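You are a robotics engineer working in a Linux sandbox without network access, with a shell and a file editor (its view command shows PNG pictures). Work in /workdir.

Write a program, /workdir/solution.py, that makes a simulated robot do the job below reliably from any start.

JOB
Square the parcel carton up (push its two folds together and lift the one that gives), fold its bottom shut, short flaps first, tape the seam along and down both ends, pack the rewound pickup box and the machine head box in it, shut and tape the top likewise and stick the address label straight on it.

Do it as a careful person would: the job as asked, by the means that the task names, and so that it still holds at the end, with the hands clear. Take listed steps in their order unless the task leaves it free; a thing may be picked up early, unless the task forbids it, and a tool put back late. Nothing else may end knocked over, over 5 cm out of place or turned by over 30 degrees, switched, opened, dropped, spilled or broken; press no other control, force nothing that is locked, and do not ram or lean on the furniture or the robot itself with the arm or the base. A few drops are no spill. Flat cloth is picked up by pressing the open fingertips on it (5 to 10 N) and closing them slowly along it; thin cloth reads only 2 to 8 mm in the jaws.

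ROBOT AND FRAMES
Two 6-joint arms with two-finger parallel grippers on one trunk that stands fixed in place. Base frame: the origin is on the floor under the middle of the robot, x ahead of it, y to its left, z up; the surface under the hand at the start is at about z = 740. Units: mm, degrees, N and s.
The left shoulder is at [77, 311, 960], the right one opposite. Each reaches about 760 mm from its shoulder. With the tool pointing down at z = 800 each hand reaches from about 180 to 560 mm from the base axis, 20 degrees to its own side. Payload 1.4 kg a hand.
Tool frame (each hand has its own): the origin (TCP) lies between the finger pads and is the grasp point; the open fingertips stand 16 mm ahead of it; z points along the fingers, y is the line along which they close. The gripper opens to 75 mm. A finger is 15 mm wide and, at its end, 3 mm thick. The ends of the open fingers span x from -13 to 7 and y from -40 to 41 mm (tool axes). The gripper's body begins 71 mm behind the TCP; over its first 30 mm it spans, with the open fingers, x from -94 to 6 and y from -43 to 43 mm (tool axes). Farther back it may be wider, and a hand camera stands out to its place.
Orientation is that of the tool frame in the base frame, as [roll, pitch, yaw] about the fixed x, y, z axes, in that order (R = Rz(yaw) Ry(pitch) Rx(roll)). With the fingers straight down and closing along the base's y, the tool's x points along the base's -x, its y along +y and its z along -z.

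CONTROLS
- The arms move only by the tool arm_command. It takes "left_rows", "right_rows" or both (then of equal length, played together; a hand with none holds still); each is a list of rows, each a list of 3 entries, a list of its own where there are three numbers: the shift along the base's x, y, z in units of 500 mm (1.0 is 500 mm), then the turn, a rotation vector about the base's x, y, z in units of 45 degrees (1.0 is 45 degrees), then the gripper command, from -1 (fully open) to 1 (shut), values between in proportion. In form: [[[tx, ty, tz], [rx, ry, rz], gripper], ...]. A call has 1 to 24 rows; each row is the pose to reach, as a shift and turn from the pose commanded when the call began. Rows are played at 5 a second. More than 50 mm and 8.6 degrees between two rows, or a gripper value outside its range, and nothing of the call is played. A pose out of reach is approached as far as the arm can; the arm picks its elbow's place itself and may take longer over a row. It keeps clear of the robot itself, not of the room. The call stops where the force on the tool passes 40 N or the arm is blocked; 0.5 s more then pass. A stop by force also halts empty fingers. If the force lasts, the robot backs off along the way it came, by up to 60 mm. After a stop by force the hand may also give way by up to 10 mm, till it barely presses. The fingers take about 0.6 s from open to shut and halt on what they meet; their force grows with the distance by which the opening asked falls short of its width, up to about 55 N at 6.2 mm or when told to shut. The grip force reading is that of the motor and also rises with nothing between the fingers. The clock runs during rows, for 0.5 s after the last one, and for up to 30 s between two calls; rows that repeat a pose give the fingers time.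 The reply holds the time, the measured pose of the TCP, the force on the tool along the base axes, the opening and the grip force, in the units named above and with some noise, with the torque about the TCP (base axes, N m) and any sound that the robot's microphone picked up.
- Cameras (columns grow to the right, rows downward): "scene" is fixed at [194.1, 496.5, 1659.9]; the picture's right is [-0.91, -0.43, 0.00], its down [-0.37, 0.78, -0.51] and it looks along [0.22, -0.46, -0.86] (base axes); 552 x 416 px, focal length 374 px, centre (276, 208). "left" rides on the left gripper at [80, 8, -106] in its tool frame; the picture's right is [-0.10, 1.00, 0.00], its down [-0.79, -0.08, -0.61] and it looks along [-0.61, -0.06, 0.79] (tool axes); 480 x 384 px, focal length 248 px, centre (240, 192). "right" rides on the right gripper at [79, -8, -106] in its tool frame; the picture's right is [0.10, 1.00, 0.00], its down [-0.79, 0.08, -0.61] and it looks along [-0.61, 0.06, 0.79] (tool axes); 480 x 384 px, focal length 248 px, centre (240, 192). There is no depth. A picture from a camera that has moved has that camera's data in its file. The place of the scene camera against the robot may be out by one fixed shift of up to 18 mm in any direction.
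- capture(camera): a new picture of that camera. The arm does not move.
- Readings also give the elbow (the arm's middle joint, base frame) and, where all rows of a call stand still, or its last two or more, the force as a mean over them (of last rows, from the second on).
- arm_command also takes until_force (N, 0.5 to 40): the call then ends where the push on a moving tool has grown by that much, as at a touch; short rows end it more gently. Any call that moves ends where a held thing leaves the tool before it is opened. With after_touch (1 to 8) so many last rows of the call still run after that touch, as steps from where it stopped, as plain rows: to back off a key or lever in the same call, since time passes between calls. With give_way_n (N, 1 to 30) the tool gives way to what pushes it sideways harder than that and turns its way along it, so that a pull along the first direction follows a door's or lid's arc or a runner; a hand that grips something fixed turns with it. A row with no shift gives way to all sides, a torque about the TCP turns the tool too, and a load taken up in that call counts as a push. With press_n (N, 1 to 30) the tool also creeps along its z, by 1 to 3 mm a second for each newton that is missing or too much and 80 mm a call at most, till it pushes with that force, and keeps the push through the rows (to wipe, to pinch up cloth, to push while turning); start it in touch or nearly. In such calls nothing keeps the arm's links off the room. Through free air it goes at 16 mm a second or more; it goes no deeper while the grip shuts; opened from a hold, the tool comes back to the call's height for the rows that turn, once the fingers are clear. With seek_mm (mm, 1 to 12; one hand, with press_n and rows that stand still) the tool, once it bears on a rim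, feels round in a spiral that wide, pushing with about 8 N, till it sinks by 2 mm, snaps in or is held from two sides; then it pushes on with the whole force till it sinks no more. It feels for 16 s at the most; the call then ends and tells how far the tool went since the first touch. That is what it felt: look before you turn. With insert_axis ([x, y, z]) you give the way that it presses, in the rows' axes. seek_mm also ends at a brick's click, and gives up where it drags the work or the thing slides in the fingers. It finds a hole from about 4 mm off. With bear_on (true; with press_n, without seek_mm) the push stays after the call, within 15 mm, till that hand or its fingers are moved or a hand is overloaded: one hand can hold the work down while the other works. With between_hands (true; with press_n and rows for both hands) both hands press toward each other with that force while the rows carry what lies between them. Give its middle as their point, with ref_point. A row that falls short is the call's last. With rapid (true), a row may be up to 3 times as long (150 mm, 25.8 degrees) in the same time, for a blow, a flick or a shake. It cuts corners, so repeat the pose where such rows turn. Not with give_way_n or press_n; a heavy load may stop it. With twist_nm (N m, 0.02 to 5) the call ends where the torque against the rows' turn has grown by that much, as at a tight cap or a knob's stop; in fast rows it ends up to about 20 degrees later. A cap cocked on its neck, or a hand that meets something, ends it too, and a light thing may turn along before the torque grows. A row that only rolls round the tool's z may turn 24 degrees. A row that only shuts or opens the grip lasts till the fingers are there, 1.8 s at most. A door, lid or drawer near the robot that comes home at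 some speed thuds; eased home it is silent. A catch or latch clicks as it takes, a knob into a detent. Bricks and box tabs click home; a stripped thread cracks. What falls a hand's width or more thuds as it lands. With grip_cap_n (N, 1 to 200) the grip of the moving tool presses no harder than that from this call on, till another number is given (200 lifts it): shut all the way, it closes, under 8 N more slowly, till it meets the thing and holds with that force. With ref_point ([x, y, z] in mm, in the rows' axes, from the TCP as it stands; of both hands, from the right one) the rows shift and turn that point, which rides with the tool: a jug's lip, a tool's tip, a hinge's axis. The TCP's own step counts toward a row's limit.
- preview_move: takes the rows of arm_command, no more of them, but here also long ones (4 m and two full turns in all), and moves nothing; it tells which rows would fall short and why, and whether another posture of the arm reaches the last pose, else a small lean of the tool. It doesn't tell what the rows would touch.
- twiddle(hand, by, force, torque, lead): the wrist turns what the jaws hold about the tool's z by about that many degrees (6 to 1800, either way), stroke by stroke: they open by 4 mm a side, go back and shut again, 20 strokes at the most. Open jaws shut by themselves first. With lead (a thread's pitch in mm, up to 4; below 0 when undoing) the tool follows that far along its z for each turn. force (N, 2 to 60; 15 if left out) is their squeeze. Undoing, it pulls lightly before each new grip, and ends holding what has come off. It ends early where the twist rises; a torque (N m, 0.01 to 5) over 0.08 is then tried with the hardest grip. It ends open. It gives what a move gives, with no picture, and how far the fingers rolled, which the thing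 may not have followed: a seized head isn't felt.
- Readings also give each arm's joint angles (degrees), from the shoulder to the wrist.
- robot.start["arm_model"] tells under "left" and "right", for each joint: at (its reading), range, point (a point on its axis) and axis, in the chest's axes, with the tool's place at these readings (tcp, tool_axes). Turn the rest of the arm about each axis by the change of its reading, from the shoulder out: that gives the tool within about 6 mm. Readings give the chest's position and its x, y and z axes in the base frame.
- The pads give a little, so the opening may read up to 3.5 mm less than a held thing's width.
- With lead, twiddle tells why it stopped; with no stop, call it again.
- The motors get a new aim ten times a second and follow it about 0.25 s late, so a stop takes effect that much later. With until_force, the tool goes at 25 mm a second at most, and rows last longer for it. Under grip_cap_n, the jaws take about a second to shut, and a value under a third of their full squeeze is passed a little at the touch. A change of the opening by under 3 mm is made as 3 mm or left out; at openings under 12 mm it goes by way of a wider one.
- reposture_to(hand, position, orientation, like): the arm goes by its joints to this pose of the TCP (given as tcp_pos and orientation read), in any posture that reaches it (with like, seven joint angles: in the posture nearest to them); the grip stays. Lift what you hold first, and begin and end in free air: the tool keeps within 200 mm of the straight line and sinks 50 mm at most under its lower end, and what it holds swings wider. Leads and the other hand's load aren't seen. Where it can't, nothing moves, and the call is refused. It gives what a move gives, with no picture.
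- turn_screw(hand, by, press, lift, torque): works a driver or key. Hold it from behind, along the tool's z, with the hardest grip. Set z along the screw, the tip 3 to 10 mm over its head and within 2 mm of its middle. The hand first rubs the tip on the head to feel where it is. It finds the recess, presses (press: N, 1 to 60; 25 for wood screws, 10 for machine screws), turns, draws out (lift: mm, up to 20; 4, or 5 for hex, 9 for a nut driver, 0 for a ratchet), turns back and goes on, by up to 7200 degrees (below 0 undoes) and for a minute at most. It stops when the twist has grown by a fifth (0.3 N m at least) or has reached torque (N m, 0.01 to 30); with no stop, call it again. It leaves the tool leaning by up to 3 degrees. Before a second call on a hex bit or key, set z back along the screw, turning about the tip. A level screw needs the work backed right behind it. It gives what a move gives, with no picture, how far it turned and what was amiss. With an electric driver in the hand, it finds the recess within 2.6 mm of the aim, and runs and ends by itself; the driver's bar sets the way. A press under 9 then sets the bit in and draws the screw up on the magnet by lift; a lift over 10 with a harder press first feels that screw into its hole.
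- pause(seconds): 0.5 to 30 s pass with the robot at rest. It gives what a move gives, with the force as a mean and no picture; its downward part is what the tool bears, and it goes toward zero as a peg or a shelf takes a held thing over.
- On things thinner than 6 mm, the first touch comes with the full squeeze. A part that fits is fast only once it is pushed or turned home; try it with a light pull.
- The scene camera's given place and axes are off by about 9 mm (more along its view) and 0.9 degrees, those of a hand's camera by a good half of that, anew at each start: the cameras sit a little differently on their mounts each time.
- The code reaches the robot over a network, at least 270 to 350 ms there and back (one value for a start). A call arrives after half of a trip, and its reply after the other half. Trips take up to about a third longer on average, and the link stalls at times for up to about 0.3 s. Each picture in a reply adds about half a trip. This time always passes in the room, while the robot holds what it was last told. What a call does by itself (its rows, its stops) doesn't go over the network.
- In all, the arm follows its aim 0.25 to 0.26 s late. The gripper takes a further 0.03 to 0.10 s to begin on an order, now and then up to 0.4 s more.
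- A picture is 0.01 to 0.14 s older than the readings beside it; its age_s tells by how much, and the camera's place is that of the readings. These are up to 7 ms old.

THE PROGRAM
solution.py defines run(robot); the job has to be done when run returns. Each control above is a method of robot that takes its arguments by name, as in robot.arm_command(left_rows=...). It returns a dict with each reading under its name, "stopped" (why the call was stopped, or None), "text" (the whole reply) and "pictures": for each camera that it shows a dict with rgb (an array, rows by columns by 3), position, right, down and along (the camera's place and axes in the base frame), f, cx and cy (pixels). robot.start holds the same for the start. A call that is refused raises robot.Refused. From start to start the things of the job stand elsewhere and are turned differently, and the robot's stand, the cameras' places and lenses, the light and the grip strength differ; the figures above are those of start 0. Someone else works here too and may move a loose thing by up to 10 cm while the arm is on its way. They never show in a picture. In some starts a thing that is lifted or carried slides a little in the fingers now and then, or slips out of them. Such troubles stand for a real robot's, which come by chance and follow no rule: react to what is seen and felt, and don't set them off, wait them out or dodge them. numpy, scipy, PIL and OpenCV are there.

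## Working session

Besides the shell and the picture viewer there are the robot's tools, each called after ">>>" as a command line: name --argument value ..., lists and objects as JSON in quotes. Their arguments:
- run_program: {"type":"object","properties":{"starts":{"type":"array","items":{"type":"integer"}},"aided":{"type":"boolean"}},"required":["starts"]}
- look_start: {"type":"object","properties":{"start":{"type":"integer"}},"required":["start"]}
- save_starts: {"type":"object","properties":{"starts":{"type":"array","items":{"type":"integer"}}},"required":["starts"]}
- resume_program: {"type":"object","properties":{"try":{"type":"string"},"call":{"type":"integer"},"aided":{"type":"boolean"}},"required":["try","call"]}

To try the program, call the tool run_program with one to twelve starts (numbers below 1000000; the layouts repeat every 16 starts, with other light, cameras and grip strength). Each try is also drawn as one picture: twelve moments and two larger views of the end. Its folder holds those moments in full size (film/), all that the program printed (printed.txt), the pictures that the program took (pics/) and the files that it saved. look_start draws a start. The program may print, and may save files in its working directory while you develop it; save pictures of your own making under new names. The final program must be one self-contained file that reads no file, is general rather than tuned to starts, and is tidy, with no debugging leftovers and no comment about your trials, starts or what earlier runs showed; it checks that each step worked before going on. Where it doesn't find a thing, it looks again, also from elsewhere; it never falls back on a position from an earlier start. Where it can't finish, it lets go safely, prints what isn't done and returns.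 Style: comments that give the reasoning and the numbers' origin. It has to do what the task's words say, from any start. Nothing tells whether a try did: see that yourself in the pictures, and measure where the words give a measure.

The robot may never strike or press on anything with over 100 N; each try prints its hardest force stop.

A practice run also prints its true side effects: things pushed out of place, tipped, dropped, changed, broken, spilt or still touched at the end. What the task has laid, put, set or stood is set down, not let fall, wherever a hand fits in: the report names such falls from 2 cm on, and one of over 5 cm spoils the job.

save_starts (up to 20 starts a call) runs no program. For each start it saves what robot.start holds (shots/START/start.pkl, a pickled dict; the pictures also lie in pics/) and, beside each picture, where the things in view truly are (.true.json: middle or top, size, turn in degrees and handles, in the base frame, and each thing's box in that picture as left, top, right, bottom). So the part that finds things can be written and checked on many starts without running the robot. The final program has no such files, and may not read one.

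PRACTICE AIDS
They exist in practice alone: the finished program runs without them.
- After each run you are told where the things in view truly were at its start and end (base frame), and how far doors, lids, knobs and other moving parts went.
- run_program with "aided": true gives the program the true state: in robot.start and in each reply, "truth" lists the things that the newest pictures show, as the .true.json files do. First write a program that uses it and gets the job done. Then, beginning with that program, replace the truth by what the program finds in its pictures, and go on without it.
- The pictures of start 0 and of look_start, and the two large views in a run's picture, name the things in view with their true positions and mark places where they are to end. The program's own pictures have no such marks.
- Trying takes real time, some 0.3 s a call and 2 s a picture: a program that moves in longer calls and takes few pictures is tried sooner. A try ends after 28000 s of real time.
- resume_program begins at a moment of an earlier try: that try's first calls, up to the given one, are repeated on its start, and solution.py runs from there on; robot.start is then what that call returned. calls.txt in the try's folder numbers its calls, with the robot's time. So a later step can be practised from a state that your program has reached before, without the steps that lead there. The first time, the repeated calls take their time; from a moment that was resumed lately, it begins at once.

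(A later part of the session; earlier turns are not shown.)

```bash
cd /workdir; sed -n 1,620p job.py
```

```text
from eyes import *


# ---------------------------------------------------------------- grips and ways

def handle_grip(lean, along, turn):
    """The hand in the gun's frame, its jaws across the handle."""
    return Pose(V(along, 34.5, 0), exp(-Y * lean) @ DOWN @ Rz(turn))


CARRYING, TAPING = [handle_grip(lean, -212, 0) for lean in (10, 20, 30)], handle_grip(22, -195, 180)


def box_grip(lean, roll, along, turn, aslant=0):
    """The hand in the frame of a box's top, its jaws across the box."""
    return Pose(heading(turn) * along - Z * 5, exp(X * aslant) @ tool(turn, lean, roll))


# Grips with which the hand, seen from above, is short enough for the carton.
PACKING_GRIPS = [(*grip, turn) for grip in [(16, 180, 0), (30, 0, 15), (38, 0, 22), (45, 0, 28)] for turn in (0, 180)]


def box_of(name, top):
    return Box(top.p - top.R[:, 2] * GOODS[name][2] / 2, top.R, GOODS[name])


def taping(carton, along, up, tilt):
    """The gun with its roller on the seam's line, its handle rising by tilt toward where it goes."""
    t = carton.R[:, 0]
    return Pose(carton.top(along, 0, up), frame(cross(Z, t), -t * cos(tilt) - Z * sin(tilt)))


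def at_tip(point, R, force=0 * Z, opening=0, tip=TIP):
    """The way that brings this point of the tool to a place, where it exerts a force."""
    return Way(point - R @ tip, R, opening, wrench(force, R @ tip))


def backed(way, by, opening=None):
    """The same way, drawn back along the fingers."""
    return Way(way.p - way.R[:, 2] * by, way.R, way.opening if opening is None else opening, FREE)


def raised(way, by, opening=None):
    return Way(way.p + Z * by, way.R, way.opening if opening is None else opening, FREE)


def grown(boxes, by):
    return [Box(b.c, b.R, np.add(b.size, 2 * by)) for b in boxes]


def fold_rise(flat, angle):
    """How far the right fold has swung when the walls stand at this angle; flat, they stand at 2 degrees."""
    return (flat.R[:, 0] * (cos(angle) - 1) + Z * max(sin(angle) - sin(2), 0)) * 150


def fold_way(flat, hand, option, fold, angle, newtons=0, down=0):
    """A fingertip at a fold of the lying carton. The left hand is shut, and leans away from the
    rising wall; the right one has the fold between its fingers."""
    (tilt, skew, _), side = option, 1 if hand == 'left' else -1
    if hand == 'left':
        tilt, opening = np.interp(angle, (45, 90), (tilt, 44)), 0
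    else:
        fold, opening = fold + fold_rise(flat, angle), np.interp(angle, (12, 60), (18, 32))
    inward = flat.R[:, 0] * side
    R = tool(azimuth(inward), tilt, -90 * side) @ exp(Y * skew)
    return at_tip(fold, R, inward * newtons - Z * down, opening, V(0, -opening / 2 * np.sign(R[2, 1]), 16))


def fold_path(flat, hand, angle, *option):
    """The left fingertip is set down 22 mm off its fold, and the right one brings the carton to it."""
    stations = [(-135, angle), (-135, 70), (-135, 100)] if hand == 'left' else [(288, angle), (241, 45), (241, 90), (241, 135)]
    return [fold_way(flat, hand, option, flat.p + flat.R @ V(x, option[2], 5), angle) for x, angle in stations]


def fold_cost(hand, tilt, skew, off):
    return abs(tilt - (24 if hand == 'left' else 32)) / 2 + abs(skew) / 1.5 + abs(off) / 15


def pushed(flat, point, by, tip):
    """Where a push leaves the flat carton. Off its middle the inner fingertip alone bears, and turns it;
    the friction is taken to act 115 mm from the middle."""
    middle, R = flat.p + flat.R[:, 0] * 75, flat.R
    for _ in range(4):
        r, u = R @ tip, by / 4
        v = (115 ** 2 * u + r * (r @ u)) / (115 ** 2 + r @ r)
        middle, R = middle + v, Rz(np.degrees(cross(r, v)[2]) / 115 ** 2) @ R
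    return Pose(middle - R[:, 0] * 75, R)


SLIPPED, STIFF = 'a fingertip has slipped over its fold', 'the carton has not opened'


class Trouble(Exception):
    """A step didn't work."""


class Moved(Trouble):
    """A thing isn't where it was."""


class Job(Arms):
    def __init__(self, robot):
        super().__init__(robot)
        self.things = {}  # name: the boxes that it takes up
        self.carries = {h: None for h in HANDS}  # balls round what a hand holds, in its axes
        self.goods = {}
        self.eye = np.array(robot.start['pictures']['scene']['position']) if 'scene' in robot.start['pictures'] else None

    # ------------------------------------------------------------ planning

    def room(self, *skip):
        return BODY + [box for name, boxes in self.things.items() if name not in skip for box in boxes]

    def arm(self, hand, *ways):
        """The arm at these ways, or where it is; the robot's own guard wants 40 mm between the hands."""
        return [box for way in ways or [self.want[hand]] for box in grown(arm_boxes(hand, *way[:3]), 12)]

    def rate(self, hand, paths, boxes, touched=(), held=None):
        """The least of joint margin and clearance along each path. Only the fingertips may come
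        near the touched boxes, which are given for all ways of a path at once or for each one."""
        p, R = (np.array([[way[i] for way in path] for path in paths]) for i in (0, 1))
        score = 1.5 * ik(hand, p, R)[1].min(1)
        able = score > 0
        for k, way in enumerate(paths[0]):
            P, radii, _ = arm_balls(hand, p[able, k], R[able, k], way.opening)
            palm = np.r_[hand_points(hand, 0)[0][:, 2] < -30, [True] * 6]
            near = touched[k] if touched and isinstance(touched[0], list) else touched
            gap = np.minimum(clearance(P, radii, boxes, -1e3), clearance(P[:, palm], radii[palm], near) + 4)
            if held is not None:
                load = p[able, k, None] + held[0] @ np.swapaxes(R[able, k], 1, 2)
                gap = np.minimum(gap, clearance(load, held[1], boxes, -1e3))
            score[able] = np.minimum(score[able], gap)
        return score

    def plan(self, hand, path, options, boxes, touched=(), cost=None, held=None, then=()):
        """The option whose path has the most room; beyond 22 mm (15 degrees) only its cost counts."""
        score = self.rate(hand, [path(*option) for option in options], boxes, touched, held)
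        merit = (np.minimum(score, 22) + .02 * np.minimum(score, 50) + 3 * np.minimum(score - 4, 0)
                 - [cost(*option) if cost else 0 for option in options])
        ranked = np.argsort(-merit)[:8]
        best = next((i for i in ranked if self.reaches(hand, path(*options[i]), then)), ranked[0])
        self.planned(hand, path, options[best], score[best])
        return options[best]

    def planned(self, hand, path, option, score):
        if score < -6:
            raise Trouble(f'the {hand} hand finds no room for {path.__name__}')

    def go(self, hand, way, *skip):
        """Through free air, round everything that is known."""
        way = fill(self.want[hand], way)
        for _ in range(3):
            last = self.want[hand]
            ends = [ik(hand, w.p, w.R)[0] for w in (last, way)]
            route = find_route(hand, *ends, max(last.opening, way.opening),
                               self.room(*skip) + self.arm(OTHER[hand]), self.carries[hand])
            if route is None:
                break
            route = np.vstack([route[1:-1:2], route[-1:]])
            if not self.play({hand: [Way(p, R, way.opening, FREE) for p, R in zip(*fk(hand, route))]}):
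                return
        raise Trouble(f'the {hand} hand finds no free way')

    def play(self, paths, **options):
        stopped = super().play(paths, **options)
        if stopped and stopped != 'out of reach':
            raise Trouble(stopped)
        return stopped

    def against(self, hand, ways, step=8):
        """Plays ways while the other hand, which holds the carton, takes up their level force."""
        rows, hold = self.line(hand, ways, step, 5), self.want[OTHER[hand]]
        holds = [hold._replace(push=hold.push + wrench(-w.push[:3] * V(1, 1, 0), (w.p - hold.p) * V(1, 1, 0)))
                 for w in rows]
        stopped = self.play({hand: rows, OTHER[hand]: holds})
        self.want[OTHER[hand]] = hold
        return stopped

    def park(self, hand, *points, ways=()):
        """Takes a hand out of the scene camera's sight of these points, and off these ways of the other one."""
        side, now = 1 if hand == 'left' else -1, ik(hand, *self.want[hand][:2])[0]
        rays = np.array([unit(point - self.eye) for point in points])

        def parking(az, out, up, tilt):
            return [Way(BASE[hand] + heading(side * az) * out + Z * up, tool(side * az, tilt), 75)]

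        def cost(*option):
            way = parking(*option)[0]
            P, radii, _ = arm_balls(hand, way.p, way.R, 75)
            gap = np.linalg.norm(np.cross(P[:, None] - self.eye, rays), axis=-1).min(1) - radii
            return np.maximum(40 - gap, 0).sum() / 10 + np.abs(ik(hand, way.p, way.R)[0] - now).max() / 15

        options = [(az, *rest) for az in range(-10, 81, 10) for rest in [(215, 10, 0), (260, 50, 10)]]
        boxes = self.room() + grown(self.arm(OTHER[hand], *ways), 25)
        self.go(hand, parking(*self.plan(hand, parking, options, boxes, cost=cost))[0])

    def show_fingers(self, hand, point):
        """Holds the shut fingertips at a point, their flat side toward the scene camera."""
        ray = unit(point - self.eye)

        def showing(az, tilt, roll):
            return [at_tip(point, tool(az, tilt, roll))]

        options = [o for o in grid(range(-180, 180, 15), (40, 52, 64, 76), range(-135, 136, 15))
                   if abs(tool(*o)[:, 1] @ ray) > .8]
        option = self.plan(hand, showing, options, self.room() + self.arm(OTHER[hand]),
                           cost=lambda *o: o[1] / 12 + 60 * (1 - abs(tool(*o)[:, 1] @ ray)))
        self.go(hand, showing(*option)[0])

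    # ------------------------------------------------------------ squaring up

    def best_pushes(self, *skip):
        """The pushes, two at the most, that bring the flat carton to where its folds are easiest to get at."""
        boxes, origin = self.room('carton', 'board', *skip), Pose(0 * Z, np.eye(3))
        options = grid((16, 24, 32), (-14, 0, 14), (-30, 0))
        paths = {hand: [fold_path(origin, hand, 2, *option) for option in options] for hand in HANDS}
        costs = {hand: np.array([fold_cost(hand, *option) / 2 for option in options]) for hand in HANDS}
        outline = np.array(grid(np.linspace(-113, 263, 9), np.linspace(-ON_FLAPS, ON_FLAPS, 7), (5,)))

        def gap(flat):
            return clearance(flat.p + outline @ flat.R.T, 0, self.room('carton', *skip), 0)

        def ease(flat):
            merits = []
            for hand in HANDS:
                placed = [[Way(*within(flat, way), way.opening) for way in path] for path in paths[hand]]
                merits.append((np.minimum(self.rate(hand, placed, boxes, self.things['board']), 16) - costs[hand]).max())
            # It must stay on the table, and far enough out to be taken by its near flap later.
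            cramped = max(self.edge + 110 - (flat.p + flat.R[:, 0] * 75)[0], 0) / 2 + max(410 - flat.p[0], 0) / 5
            return min(merits) + sum(merits) / 5 - cramped - max(min(gap(self.flat), 25) - gap(flat), 0)

        def pushes(flat):
            for way, half, length in (-Y, ON_FLAPS, 130), (Y, ON_FLAPS, 130), (X, 188, 60):
                for off in -length, 0, length:
                    edge = -way * half + np.cross(Z, way) * off
                    point, tip = flat.p + flat.R @ (X * 75 + edge), (edge - np.cross(Z, way) * np.sign(off) * 37) * (off != 0)
                    if self.push_plan(point, flat.R @ way * 70, rated=True) > 5:
                        yield from ((point, flat.R @ way * by, tip) for by in (40, 75, 110))

        def tried(before, flat):
            after = [(before + [push], pushed(flat, *push)) for push in pushes(flat)]
            return [(ease(flat) - sum(2.5 + np.linalg.norm(push[1]) / 60 for push in plan), plan, flat) for plan, flat in after]

        plans = [(ease(self.flat), [], self.flat)]
        if plans[0][0] < 15:
            firsts = sorted(tried([], self.flat), key=lambda plan: -plan[0])
            plans += firsts + [plan for _, *first in firsts[:5] for plan in tried(*first)]
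        return max(plans, key=lambda plan: plan[0])

    def push_plan(self, edge, by, rated=False):
        """Ways that set both open fingertips behind an edge and push it along."""
        out, low = -unit(by), edge[2] < TABLE + 10

        def pushing(tilt, roll):
            return [at_tip(edge + out * gap + Z * up, tool(azimuth(out), tilt, roll), -Z * newtons * low, 75)
                    for gap, up, newtons in [(28, 40, 0), (28, 4, 0), (26, 0, 2), (by @ out, 0, 1), (20 + by @ out, 40, 0)]]

        # The fin must not be what meets the edge.
        options = grid(range(0, 41, 8), (0,)) + grid(range(0 if low else -32, 41, 8)[:6 if low else 1], (180,))
        around = self.room('carton', 'board'), self.things['board']
        if rated:
            return self.rate('right', [pushing(*option)[1:4:2] for option in options], *around).max()
        return pushing(*self.plan('right', pushing, options, *around, lambda tilt, roll: abs(tilt - 8) / 8))

    def push(self, edge, by):
        ways = self.push_plan(edge, by)
        self.go('right', ways[0])
        self.confirm('carton')
        self.move('right', *ways, step=12)

    def square_up(self):
        # The right fingertip has to meet the flat carton's upper layer, which is 3.5 mm thick.
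        above = 10
        for _ in range(7):
            for _ in range(3 * (self.angle < 12)):
                plan = self.best_pushes()[1]
                if not plan:
                    break
                self.push(*plan[0][:2])
                self.flat = pushed(self.flat, *plan[0])
                self.find_flat()
            try:
                self.push_open(above)
            except Trouble as trouble:
                self.note(f'closing trouble {trouble}')
                above += {SLIPPED: -1.2, STIFF: 1.4}.get(str(trouble), 0)
                for hand in HANDS:
                    self.move(hand, Way(self.pose(hand)[0], push=FREE))
                    self.move(hand, backed(raised(self.want[hand], 25), 25), step=15)
            self.stretch = .06
            self.find_flat()
            if self.angle > 78:
                self.carton = tipped(self.flat.p + self.flat.R[:, 1] * ON_FLAPS, azimuth(-self.flat.R[:, 0]), 0,
                                     ON_FLAPS, cos(self.angle))
                return
        raise Trouble('the carton is not squared up')

    def push_open(self, above):
        """Pushes the folds together and lifts the right one, which gives."""
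        right, first = self.flat.R[:, 0], self.angle
        inward, option, fold = {'left': right, 'right': -right}, {}, {}
        for hand in HANDS:
            def pushing(*option):
                return fold_path(self.flat, hand, first, *option)

            option[hand] = self.plan(hand, pushing, grid(range(12, 41, 4), range(-18, 19, 6), (-30, -15, 0, 15)),
< truncated lines 307-357 >
...limetre for each newton.
            if flat and (width() < 338 - newtons or tips()['right'][2] > height + 6.5):
                raise Trouble(SLIPPED)
        if flat:
            before = width()
            for angles in (3, 6, 10), (14, 18), (22, 26):
                both(*[(angle, newtons, -1) for angle in angles])
                self.note(f'closing lift {before - width():.0f}')
                if before - width() > 7:
                    break
            else:
                raise Trouble(STIFF)
        both(*[(angle, newtons, 0) for angle, newtons in [(34, 9), (44, 5), (58, 4), (72, 3), (84, 3)] if angle > first])
        self.note('opened')

        # The creases spring back by 47 degrees, so the walls are bent on to their stop at 135. The left hand
        # has to make way for that; the right one bears down, so that the table holds the carton.
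        both((92, 3, 4), (102, 2.5, 10))
        self.note('upright')
        self.move('left', Way(push=FREE))
        away = self.want['left'].p + unit((BASE['left'] - self.want['left'].p) * V(1, 1, 0)) * 70 - right * 40 + Z * 130
        self.move('left', backed(self.want['left'], 25), Way(away), step=25)
        self.move('right', *[fold_way(self.flat, 'right', option['right'], fold['right'], *stage)
                             for stage in [(110, 1.5, 10), (120, 1, 9), (128, 1, 8), (137, 1, 10), (137, 1, 10)]], step=7)
        self.note('overbent')
        last = [fold_way(self.flat, 'right', option['right'], fold['right'], angle) for angle in (125, 105, 85)]
        self.move('right', *[raised(way, up) for way, up in zip(last, (5, 12, 25))], raised(last[-1], 60), step=12)
        self.flat, self.angle = Pose(self.flat.p - right * 10, self.flat.R), 87
        self.things['carton'] = grown(tube(self.flat, self.angle), 15)

    # ------------------------------------------------------------ turning the carton

    def stand_up(self):
        """Lifts the lying carton by its upper flap and stands it on the work spot, that flap's end up."""
        shape, forward = self.carton[2:], heading(self.seam - 90)
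        # With its flaps open below, it hangs less steeply than it is held, and lands beyond the aim.
        goal = self.spot - forward * (HALF[1] + CARD / 2 + self.carton.foot - ON_BOTTOM)

        def standing_up(along, skew, sign, raised_by, bent, tilts=(0, 25, 50, 70, 90)):
            edge, az = self.carton.at(0, HALF[1] + CARD / 2, -self.carton.foot), azimuth(self.carton.R[:, 0])
            ways = []
            for tilt in tilts:
                k = np.clip((tilt - 8) / 56, 0, 1)
                lift = np.interp(tilt, (0, 20, 64, 74), (0, 15, 15, 0))
                carton = tipped(edge + (goal - edge) * k + Z * lift, az + (self.seam - az) * k, tilt, *shape)
                ways.append(carton.pinch('far', np.interp(tilt, (0, 70), (-raised_by, bent)), along, skew, sign))
            return ways

        def stand(*option):
            ways = standing_up(*option)
            level = Way(self.carton.pinch('far', -5, *option[:3]).p, ways[0].R, 75, FREE)
            return [backed(level, 55), level, *ways, ways[-1]._replace(p=ways[-1].p + forward * 15 + Z * 25)]

        def cost(along, skew, sign, raised_by, bent):
            return abs(along) / 8 + abs(skew) / 15 + raised_by / 5 + bent / 3

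        options = grid((-25, 0, 25), range(-45, 46, 15), (1, -1), (20, 32, 44), (0, 8, 16))
        touched = [[self.carton.flap_box('far', 0)]] * 2 + [[]] * 6
        for _ in range(2):
            easy = [stand(*option) for option in options if option[3] < 40]
            away = self.carton.at(0, -HALF[1] + 12, HALF[2] + FLAP), -self.carton.R[:, 2] * 45
            if (self.rate('right', easy, self.room('carton'), touched).max() > 9 or self.carton.c[0] > 430
                    or self.push_plan(*away, rated=True) < 3):
                break
            self.push(*away)
            self.carton = self.carton._replace(c=self.carton.c - self.carton.R[:, 2] * 45)
            self.find_carton()
            touched = [[self.carton.flap_box('far', 0)]] * 2 + [[]] * 6
        option = self.plan('right', stand, options, self.room('carton'), touched, cost)
        self.go('right', stand(*option)[0])
        self.confirm('carton')
        before, level, first = stand(*option)[:3]
        self.move('right', before, level, first._replace(opening=75), step=12)
        self.pinch('right')
        self.note('pinched')
        self.load['right'] = 2.0, V(0, 0, 0)
        self.move('right', *standing_up(*option, tilts=range(5, 71, 5)), step=15)
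        self.note('hanging')
        self.load['right'] = 0.0, V(0, 0, 0)
        self.move('right', *standing_up(*option, tilts=(74, 78, 82)), step=8)
        # Where the hanging edge has landed isn't known: go on forward and down till the hand sinks no more.
        lowest = standing_up(*option)[-1].p[2]
        for _ in range(14):
            height, way = self.pose('right')[0][2], self.want['right']
            p = way.p + forward * 13
            p[2] = max(p[2] - 12, height - 15)
            self.move('right', Way(p), step=6)
            self.note('landing')
            if height - self.pose('right')[0][2] < 3 and height < lowest + 28:
                break
        self.move('right', Way(self.pose('right')[0] - forward * 10))
        # Folding the short flaps will turn it back by some degrees.
        goal = self.on_spot()._replace(R=Rz(self.seam + 3)).pinch('far', option[4], *option[:3])
        self.drag(goal._replace(p=goal.p - forward * 15))
        self.flaps, self.pinched = dict.fromkeys(SIDES, 0), {'far'}

    def pinch(self, hand):
        """Shuts the jaws on a flap; the pads give, so its 3.5 mm read as about 2."""
        self.grip(hand, 0)
        if not .9 < self.opening(hand) < 9:
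            raise Trouble(f'the {hand} hand has missed the flap')

    def on_spot(self):
        return self.carton._replace(c=self.spot + Z * self.carton.foot, R=Rz(self.seam))

    def drag(self, goal):
        """Slides the carton by the pinched flap, lifted a little so that it can't tip, and lets go."""
        here = self.want['right']
        goal = Way(V(*goal.p[:2], here.p[2]), goal.R, 0, FREE)
        lift = wrench(Z * 1.5 + unit(goal.p - here.p) * .7)
        self.move('right', *[raised(way, 6)._replace(push=lift) for way in (here, goal)], goal, goal, step=10, turn=3)
        self.note('dragged')
        self.grip('right', 50)
        self.move('right', raised(self.want['right'], 25), backed(raised(self.want['right'], 25), 25), step=20)
        self.carton = self.on_spot()
        self.things['carton'] = [self.carton.block()]

    def bring_to_spot(self, degrees=9):
        """Puts the open carton right if it stands too far off for the arms."""
        def dragging(side, skew, sign):
            ways = [carton.pinch(side, self.flaps[side], 0, skew, sign) for carton in (self.carton, self.on_spot())]
            return [raised(ways[0], 45, 60), *ways, raised(ways[1], 45, 60)]

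        for _ in range(2):
            off = self.carton.c - self.on_spot().c
            if np.linalg.norm(off) < 28 and abs(azimuth(self.carton.R[:, 0]) - azimuth(BASE['left'] - self.carton.c) - 1) < degrees:
                return
            option = self.plan('right', dragging, grid(('near', 'far'), range(-45, 46, 15), (1, -1)), self.room('carton'),
                               cost=lambda side, skew, sign: abs(skew) / 15)
            self.go('right', dragging(*option)[0])
            self.confirm('carton')
            self.move('right', dragging(*option)[1]._replace(opening=60), step=15)
            self.pinch('right')
            self.drag(dragging(*option)[2])
            self.pinched.add(option[0])
            self.find_carton()

    def swing(self, az):
        """Turns the carton to the right on the table: pushed at its left end, it pivots on the right one."""
        carton = self.carton
        turn, pivot = az - azimuth(carton.R[:, 0]), carton.top(-105, 0)
        contact = carton.top(92, HALF[1] + CARD / 2 + 3, -22) - pivot

        def swinging(skew, tilt, roll):
            return [at_tip(pivot + Rz(angle) @ contact, tool(az - 80 + skew, tilt, roll))
                    for angle in np.linspace(7, turn, 5)]

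        option = self.plan('right', swinging, grid((-30, 0, 30), (20, 30, 40), (-90, 0, 90)), self.room('carton'),
                           [[carton.block(CARD)]] + [[]] * 4, lambda skew, tilt, roll: abs(skew) / 10 + abs(tilt - 30) / 5)
        ways = swinging(*option)
        self.go('right', raised(ways[0], 40))
        self.move('right', *ways, step=9)
        self.move('right', backed(ways[-2], 10), raised(ways[-2], 50), step=20)
        self.carton = carton._replace(c=pivot + Rz(turn) @ (carton.c - pivot), R=Rz(az))
        self.things['carton'] = grown([self.carton.block(CARD)], 10)

    def roll_over(self):
        """Lays the carton on its far wall. It hangs from two pads on its end walls, near the upper
        near edge, and turns between them by its own weight. Only the pads grip on card, not the
        fingers' backs, so each hand is open and bears with the inner edge of its lower fingertip."""
        carton = self.carton
        az, pivot = azimuth(carton.R[:, 0]), V(0, HALF[1] + CARD / 2 - 22, ON_BOTTOM - 1 - 36)
        last_az, start = 102, carton.at(*pivot)
        edge = self.spot - heading(last_az - 90) * 70
        arm = carton.R.T @ (start - carton.at(0, -HALF[1] - CARD / 2, -ON_FLAPS))

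        def landing(angle):
            return edge + Rz(last_az) @ exp(X * angle) @ arm

        high = TABLE + np.linalg.norm(arm) + 18
        stations = [(start, az), (start + Z * 25, az), (V(*start[:2], high) + heading(az - 90) * 30, az),
                    (V(*landing(52)[:2], high), last_az), *[(landing(a), last_az) for a in (62, 72, 81, 90)]]

        def pad(hand, option, station, gap=0, newtons=0, lift=0):
            (swing, roll), (p, az) = option, station
            out = heading(az) * (1 if hand == 'left' else -1)
            R = exp(heading(az) * swing) @ tool(azimuth(-out), 48, roll)
            return at_tip(p + out * (HALF[0] + CARD / 2 + gap), R, Z * lift - out * newtons, 75,
                          V(0, 37.5 * np.sign(R[:, 1] @ out), 16))

        grips = {}
        for hand in HANDS:
            def rolling(*option):
                return [pad(hand, option, stations[0], 25), *[pad(hand, option, s) for s in stations[::2]],
                        pad(hand, option, stations[-1], 25)]

            grips[hand] = self.plan(hand, rolling, grid(range(-50, 21, 10), (90, -90)), self.room('carton'),
                                    cost=lambda swing, roll: abs(swing + 15) / 10)
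            self.go(hand, pad(hand, grips[hand], stations[0], 25))
        self.confirm('carton')

        def both(*stages, step=10):
            self.move_both(*[[pad(h, grips[h], *stage) for stage in stages] for h in HANDS], step=step, turn=3)

        both((stations[0], 0, 0), (stations[0], 0, 7), step=7)
        self.note('squeezed')
        both(*[(s, 0, 7, 1.3) for s in stations[1:3]], step=7)
        self.note('lifted')
        both((stations[3], 0, 7, 1.3))
        self.note('carried')
        both(*[(s, 0, 7, .5) for s in stations[4:]], ((stations[-1][0] - Z * 5, last_az), 0, 7), step=8)
        self.note('laid')
        both((stations[-1], 0, 0), (stations[-1], 25, 0), ((stations[-1][0] + Z * 40, last_az), 35, 0), step=15)
        self.carton = tipped(edge + heading(last_az - 90) * (ON_FLAPS + ON_BOTTOM), last_az, 0, ON_BOTTOM,
                             -carton.skew)
        self.things['carton'] = [self.carton.block()]

    # ------------------------------------------------------------ folding shut

    def card(self, *skip):
        """The standing carton's walls and flaps."""
        return self.carton.walls() + [self.carton.flap_box(side, angle)
                                      for side, angle in self.flaps.items() if side not in skip]

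    def bending(self, side, angle, along, skew, sign, moment):
        """Turns a long flap in a pinch, with the crease's moment (N m), and holds the carton down by its hinge."""
        way, (hinge, F) = self.carton.pinch(side, angle, along, skew, sign), self.carton.flap(side, 0)
        force = -Z * 3 if angle > 0 else -Z * 7 + F[:, 1] * moment / .16
        return way._replace(push=wrench(force, hinge + self.carton.R[:, 0] * along * .8 - way.p)
                            + np.r_[0, 0, 0, F[:, 0] * moment])

    def flare(self, side):
        """A long flap that leans in by 2.5 degrees stops the short ones dead, so one that has been
        pinched is bent outward. It springs back to about a third."""
        def flaring(*option):
            ways = [self.carton.pinch(side, angle, *option) for angle in (0, -26, -10)]
            return [backed(ways[0], 50, 50), *ways, backed(ways[-1], 50, 45)]

        hand = 'left' if side == 'far' else 'right'
        options = grid((75,), range(-75, -29, 15), (1, -1)) if side == 'far' else grid((0, -50), range(-45, 46, 15), (1, -1))
        self.things['carton'] = self.card()
        option = self.plan(hand, flaring, options, self.room('carton') + self.arm(OTHER[hand]), self.card(side))
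        self.go(hand, flaring(*option)[0])
        self.confirm('carton')
        self.move(hand, *[way._replace(opening=50) for way in flaring(*option)[:2]], step=15)
        self.pinch(hand)
        self.move(hand, *[self.bending(side, angle, *option, moment) for angle, moment in
                          [(0, 0), (-10, -.2), (-18, -.24), (-26, -.26)]], step=8, turn=4)
        self.note('flared')
        self.move(hand, self.bending(side, -10, *option, 0), turn=6)
        self.let_go(hand)
        self.flaps[side] = -8
        self.things['carton'] = self.card()

    def fold_far(self):
        """Pushes the far flap shut with the left fingertip while the right hand holds the carton. The tip
        slides on card, so it pushes along the flap's normal, and never gets far ahead of the flap."""
        carton, first = self.carton, self.flaps['far']
        hinge, inward = carton.flap('far', 0)[0], carton.R[:, 1]

        def way(option, angle, newtons=0):
            az, tilt, roll, rise = option
            R = tool(azimuth(inward) + az, tilt * (1 - rise * np.clip(angle / 90, 0, 1)), roll)
            return at_tip(hinge + carton.flap('far', angle)[1] @ V(0, 3, 60) + carton.R[:, 0] * 60, R,
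                          -carton.flap('far', max(angle - 10, 0))[1][:, 1] * newtons)

        angles = np.linspace(first - 24, 90, 5)

        def folding(*option):
            return [way(option, angle) for angle in angles]

        options = grid(range(-90, 91, 15), (30, 40, 50, 60), range(-150, 181, 30), (0, .3, .6))
        touched = [self.card('far') + [carton.flap_box('far', max(angle, first))] for angle in angles]
        option = self.plan('left', folding, options, self.room('carton') + self.arm('right'), touched,
```

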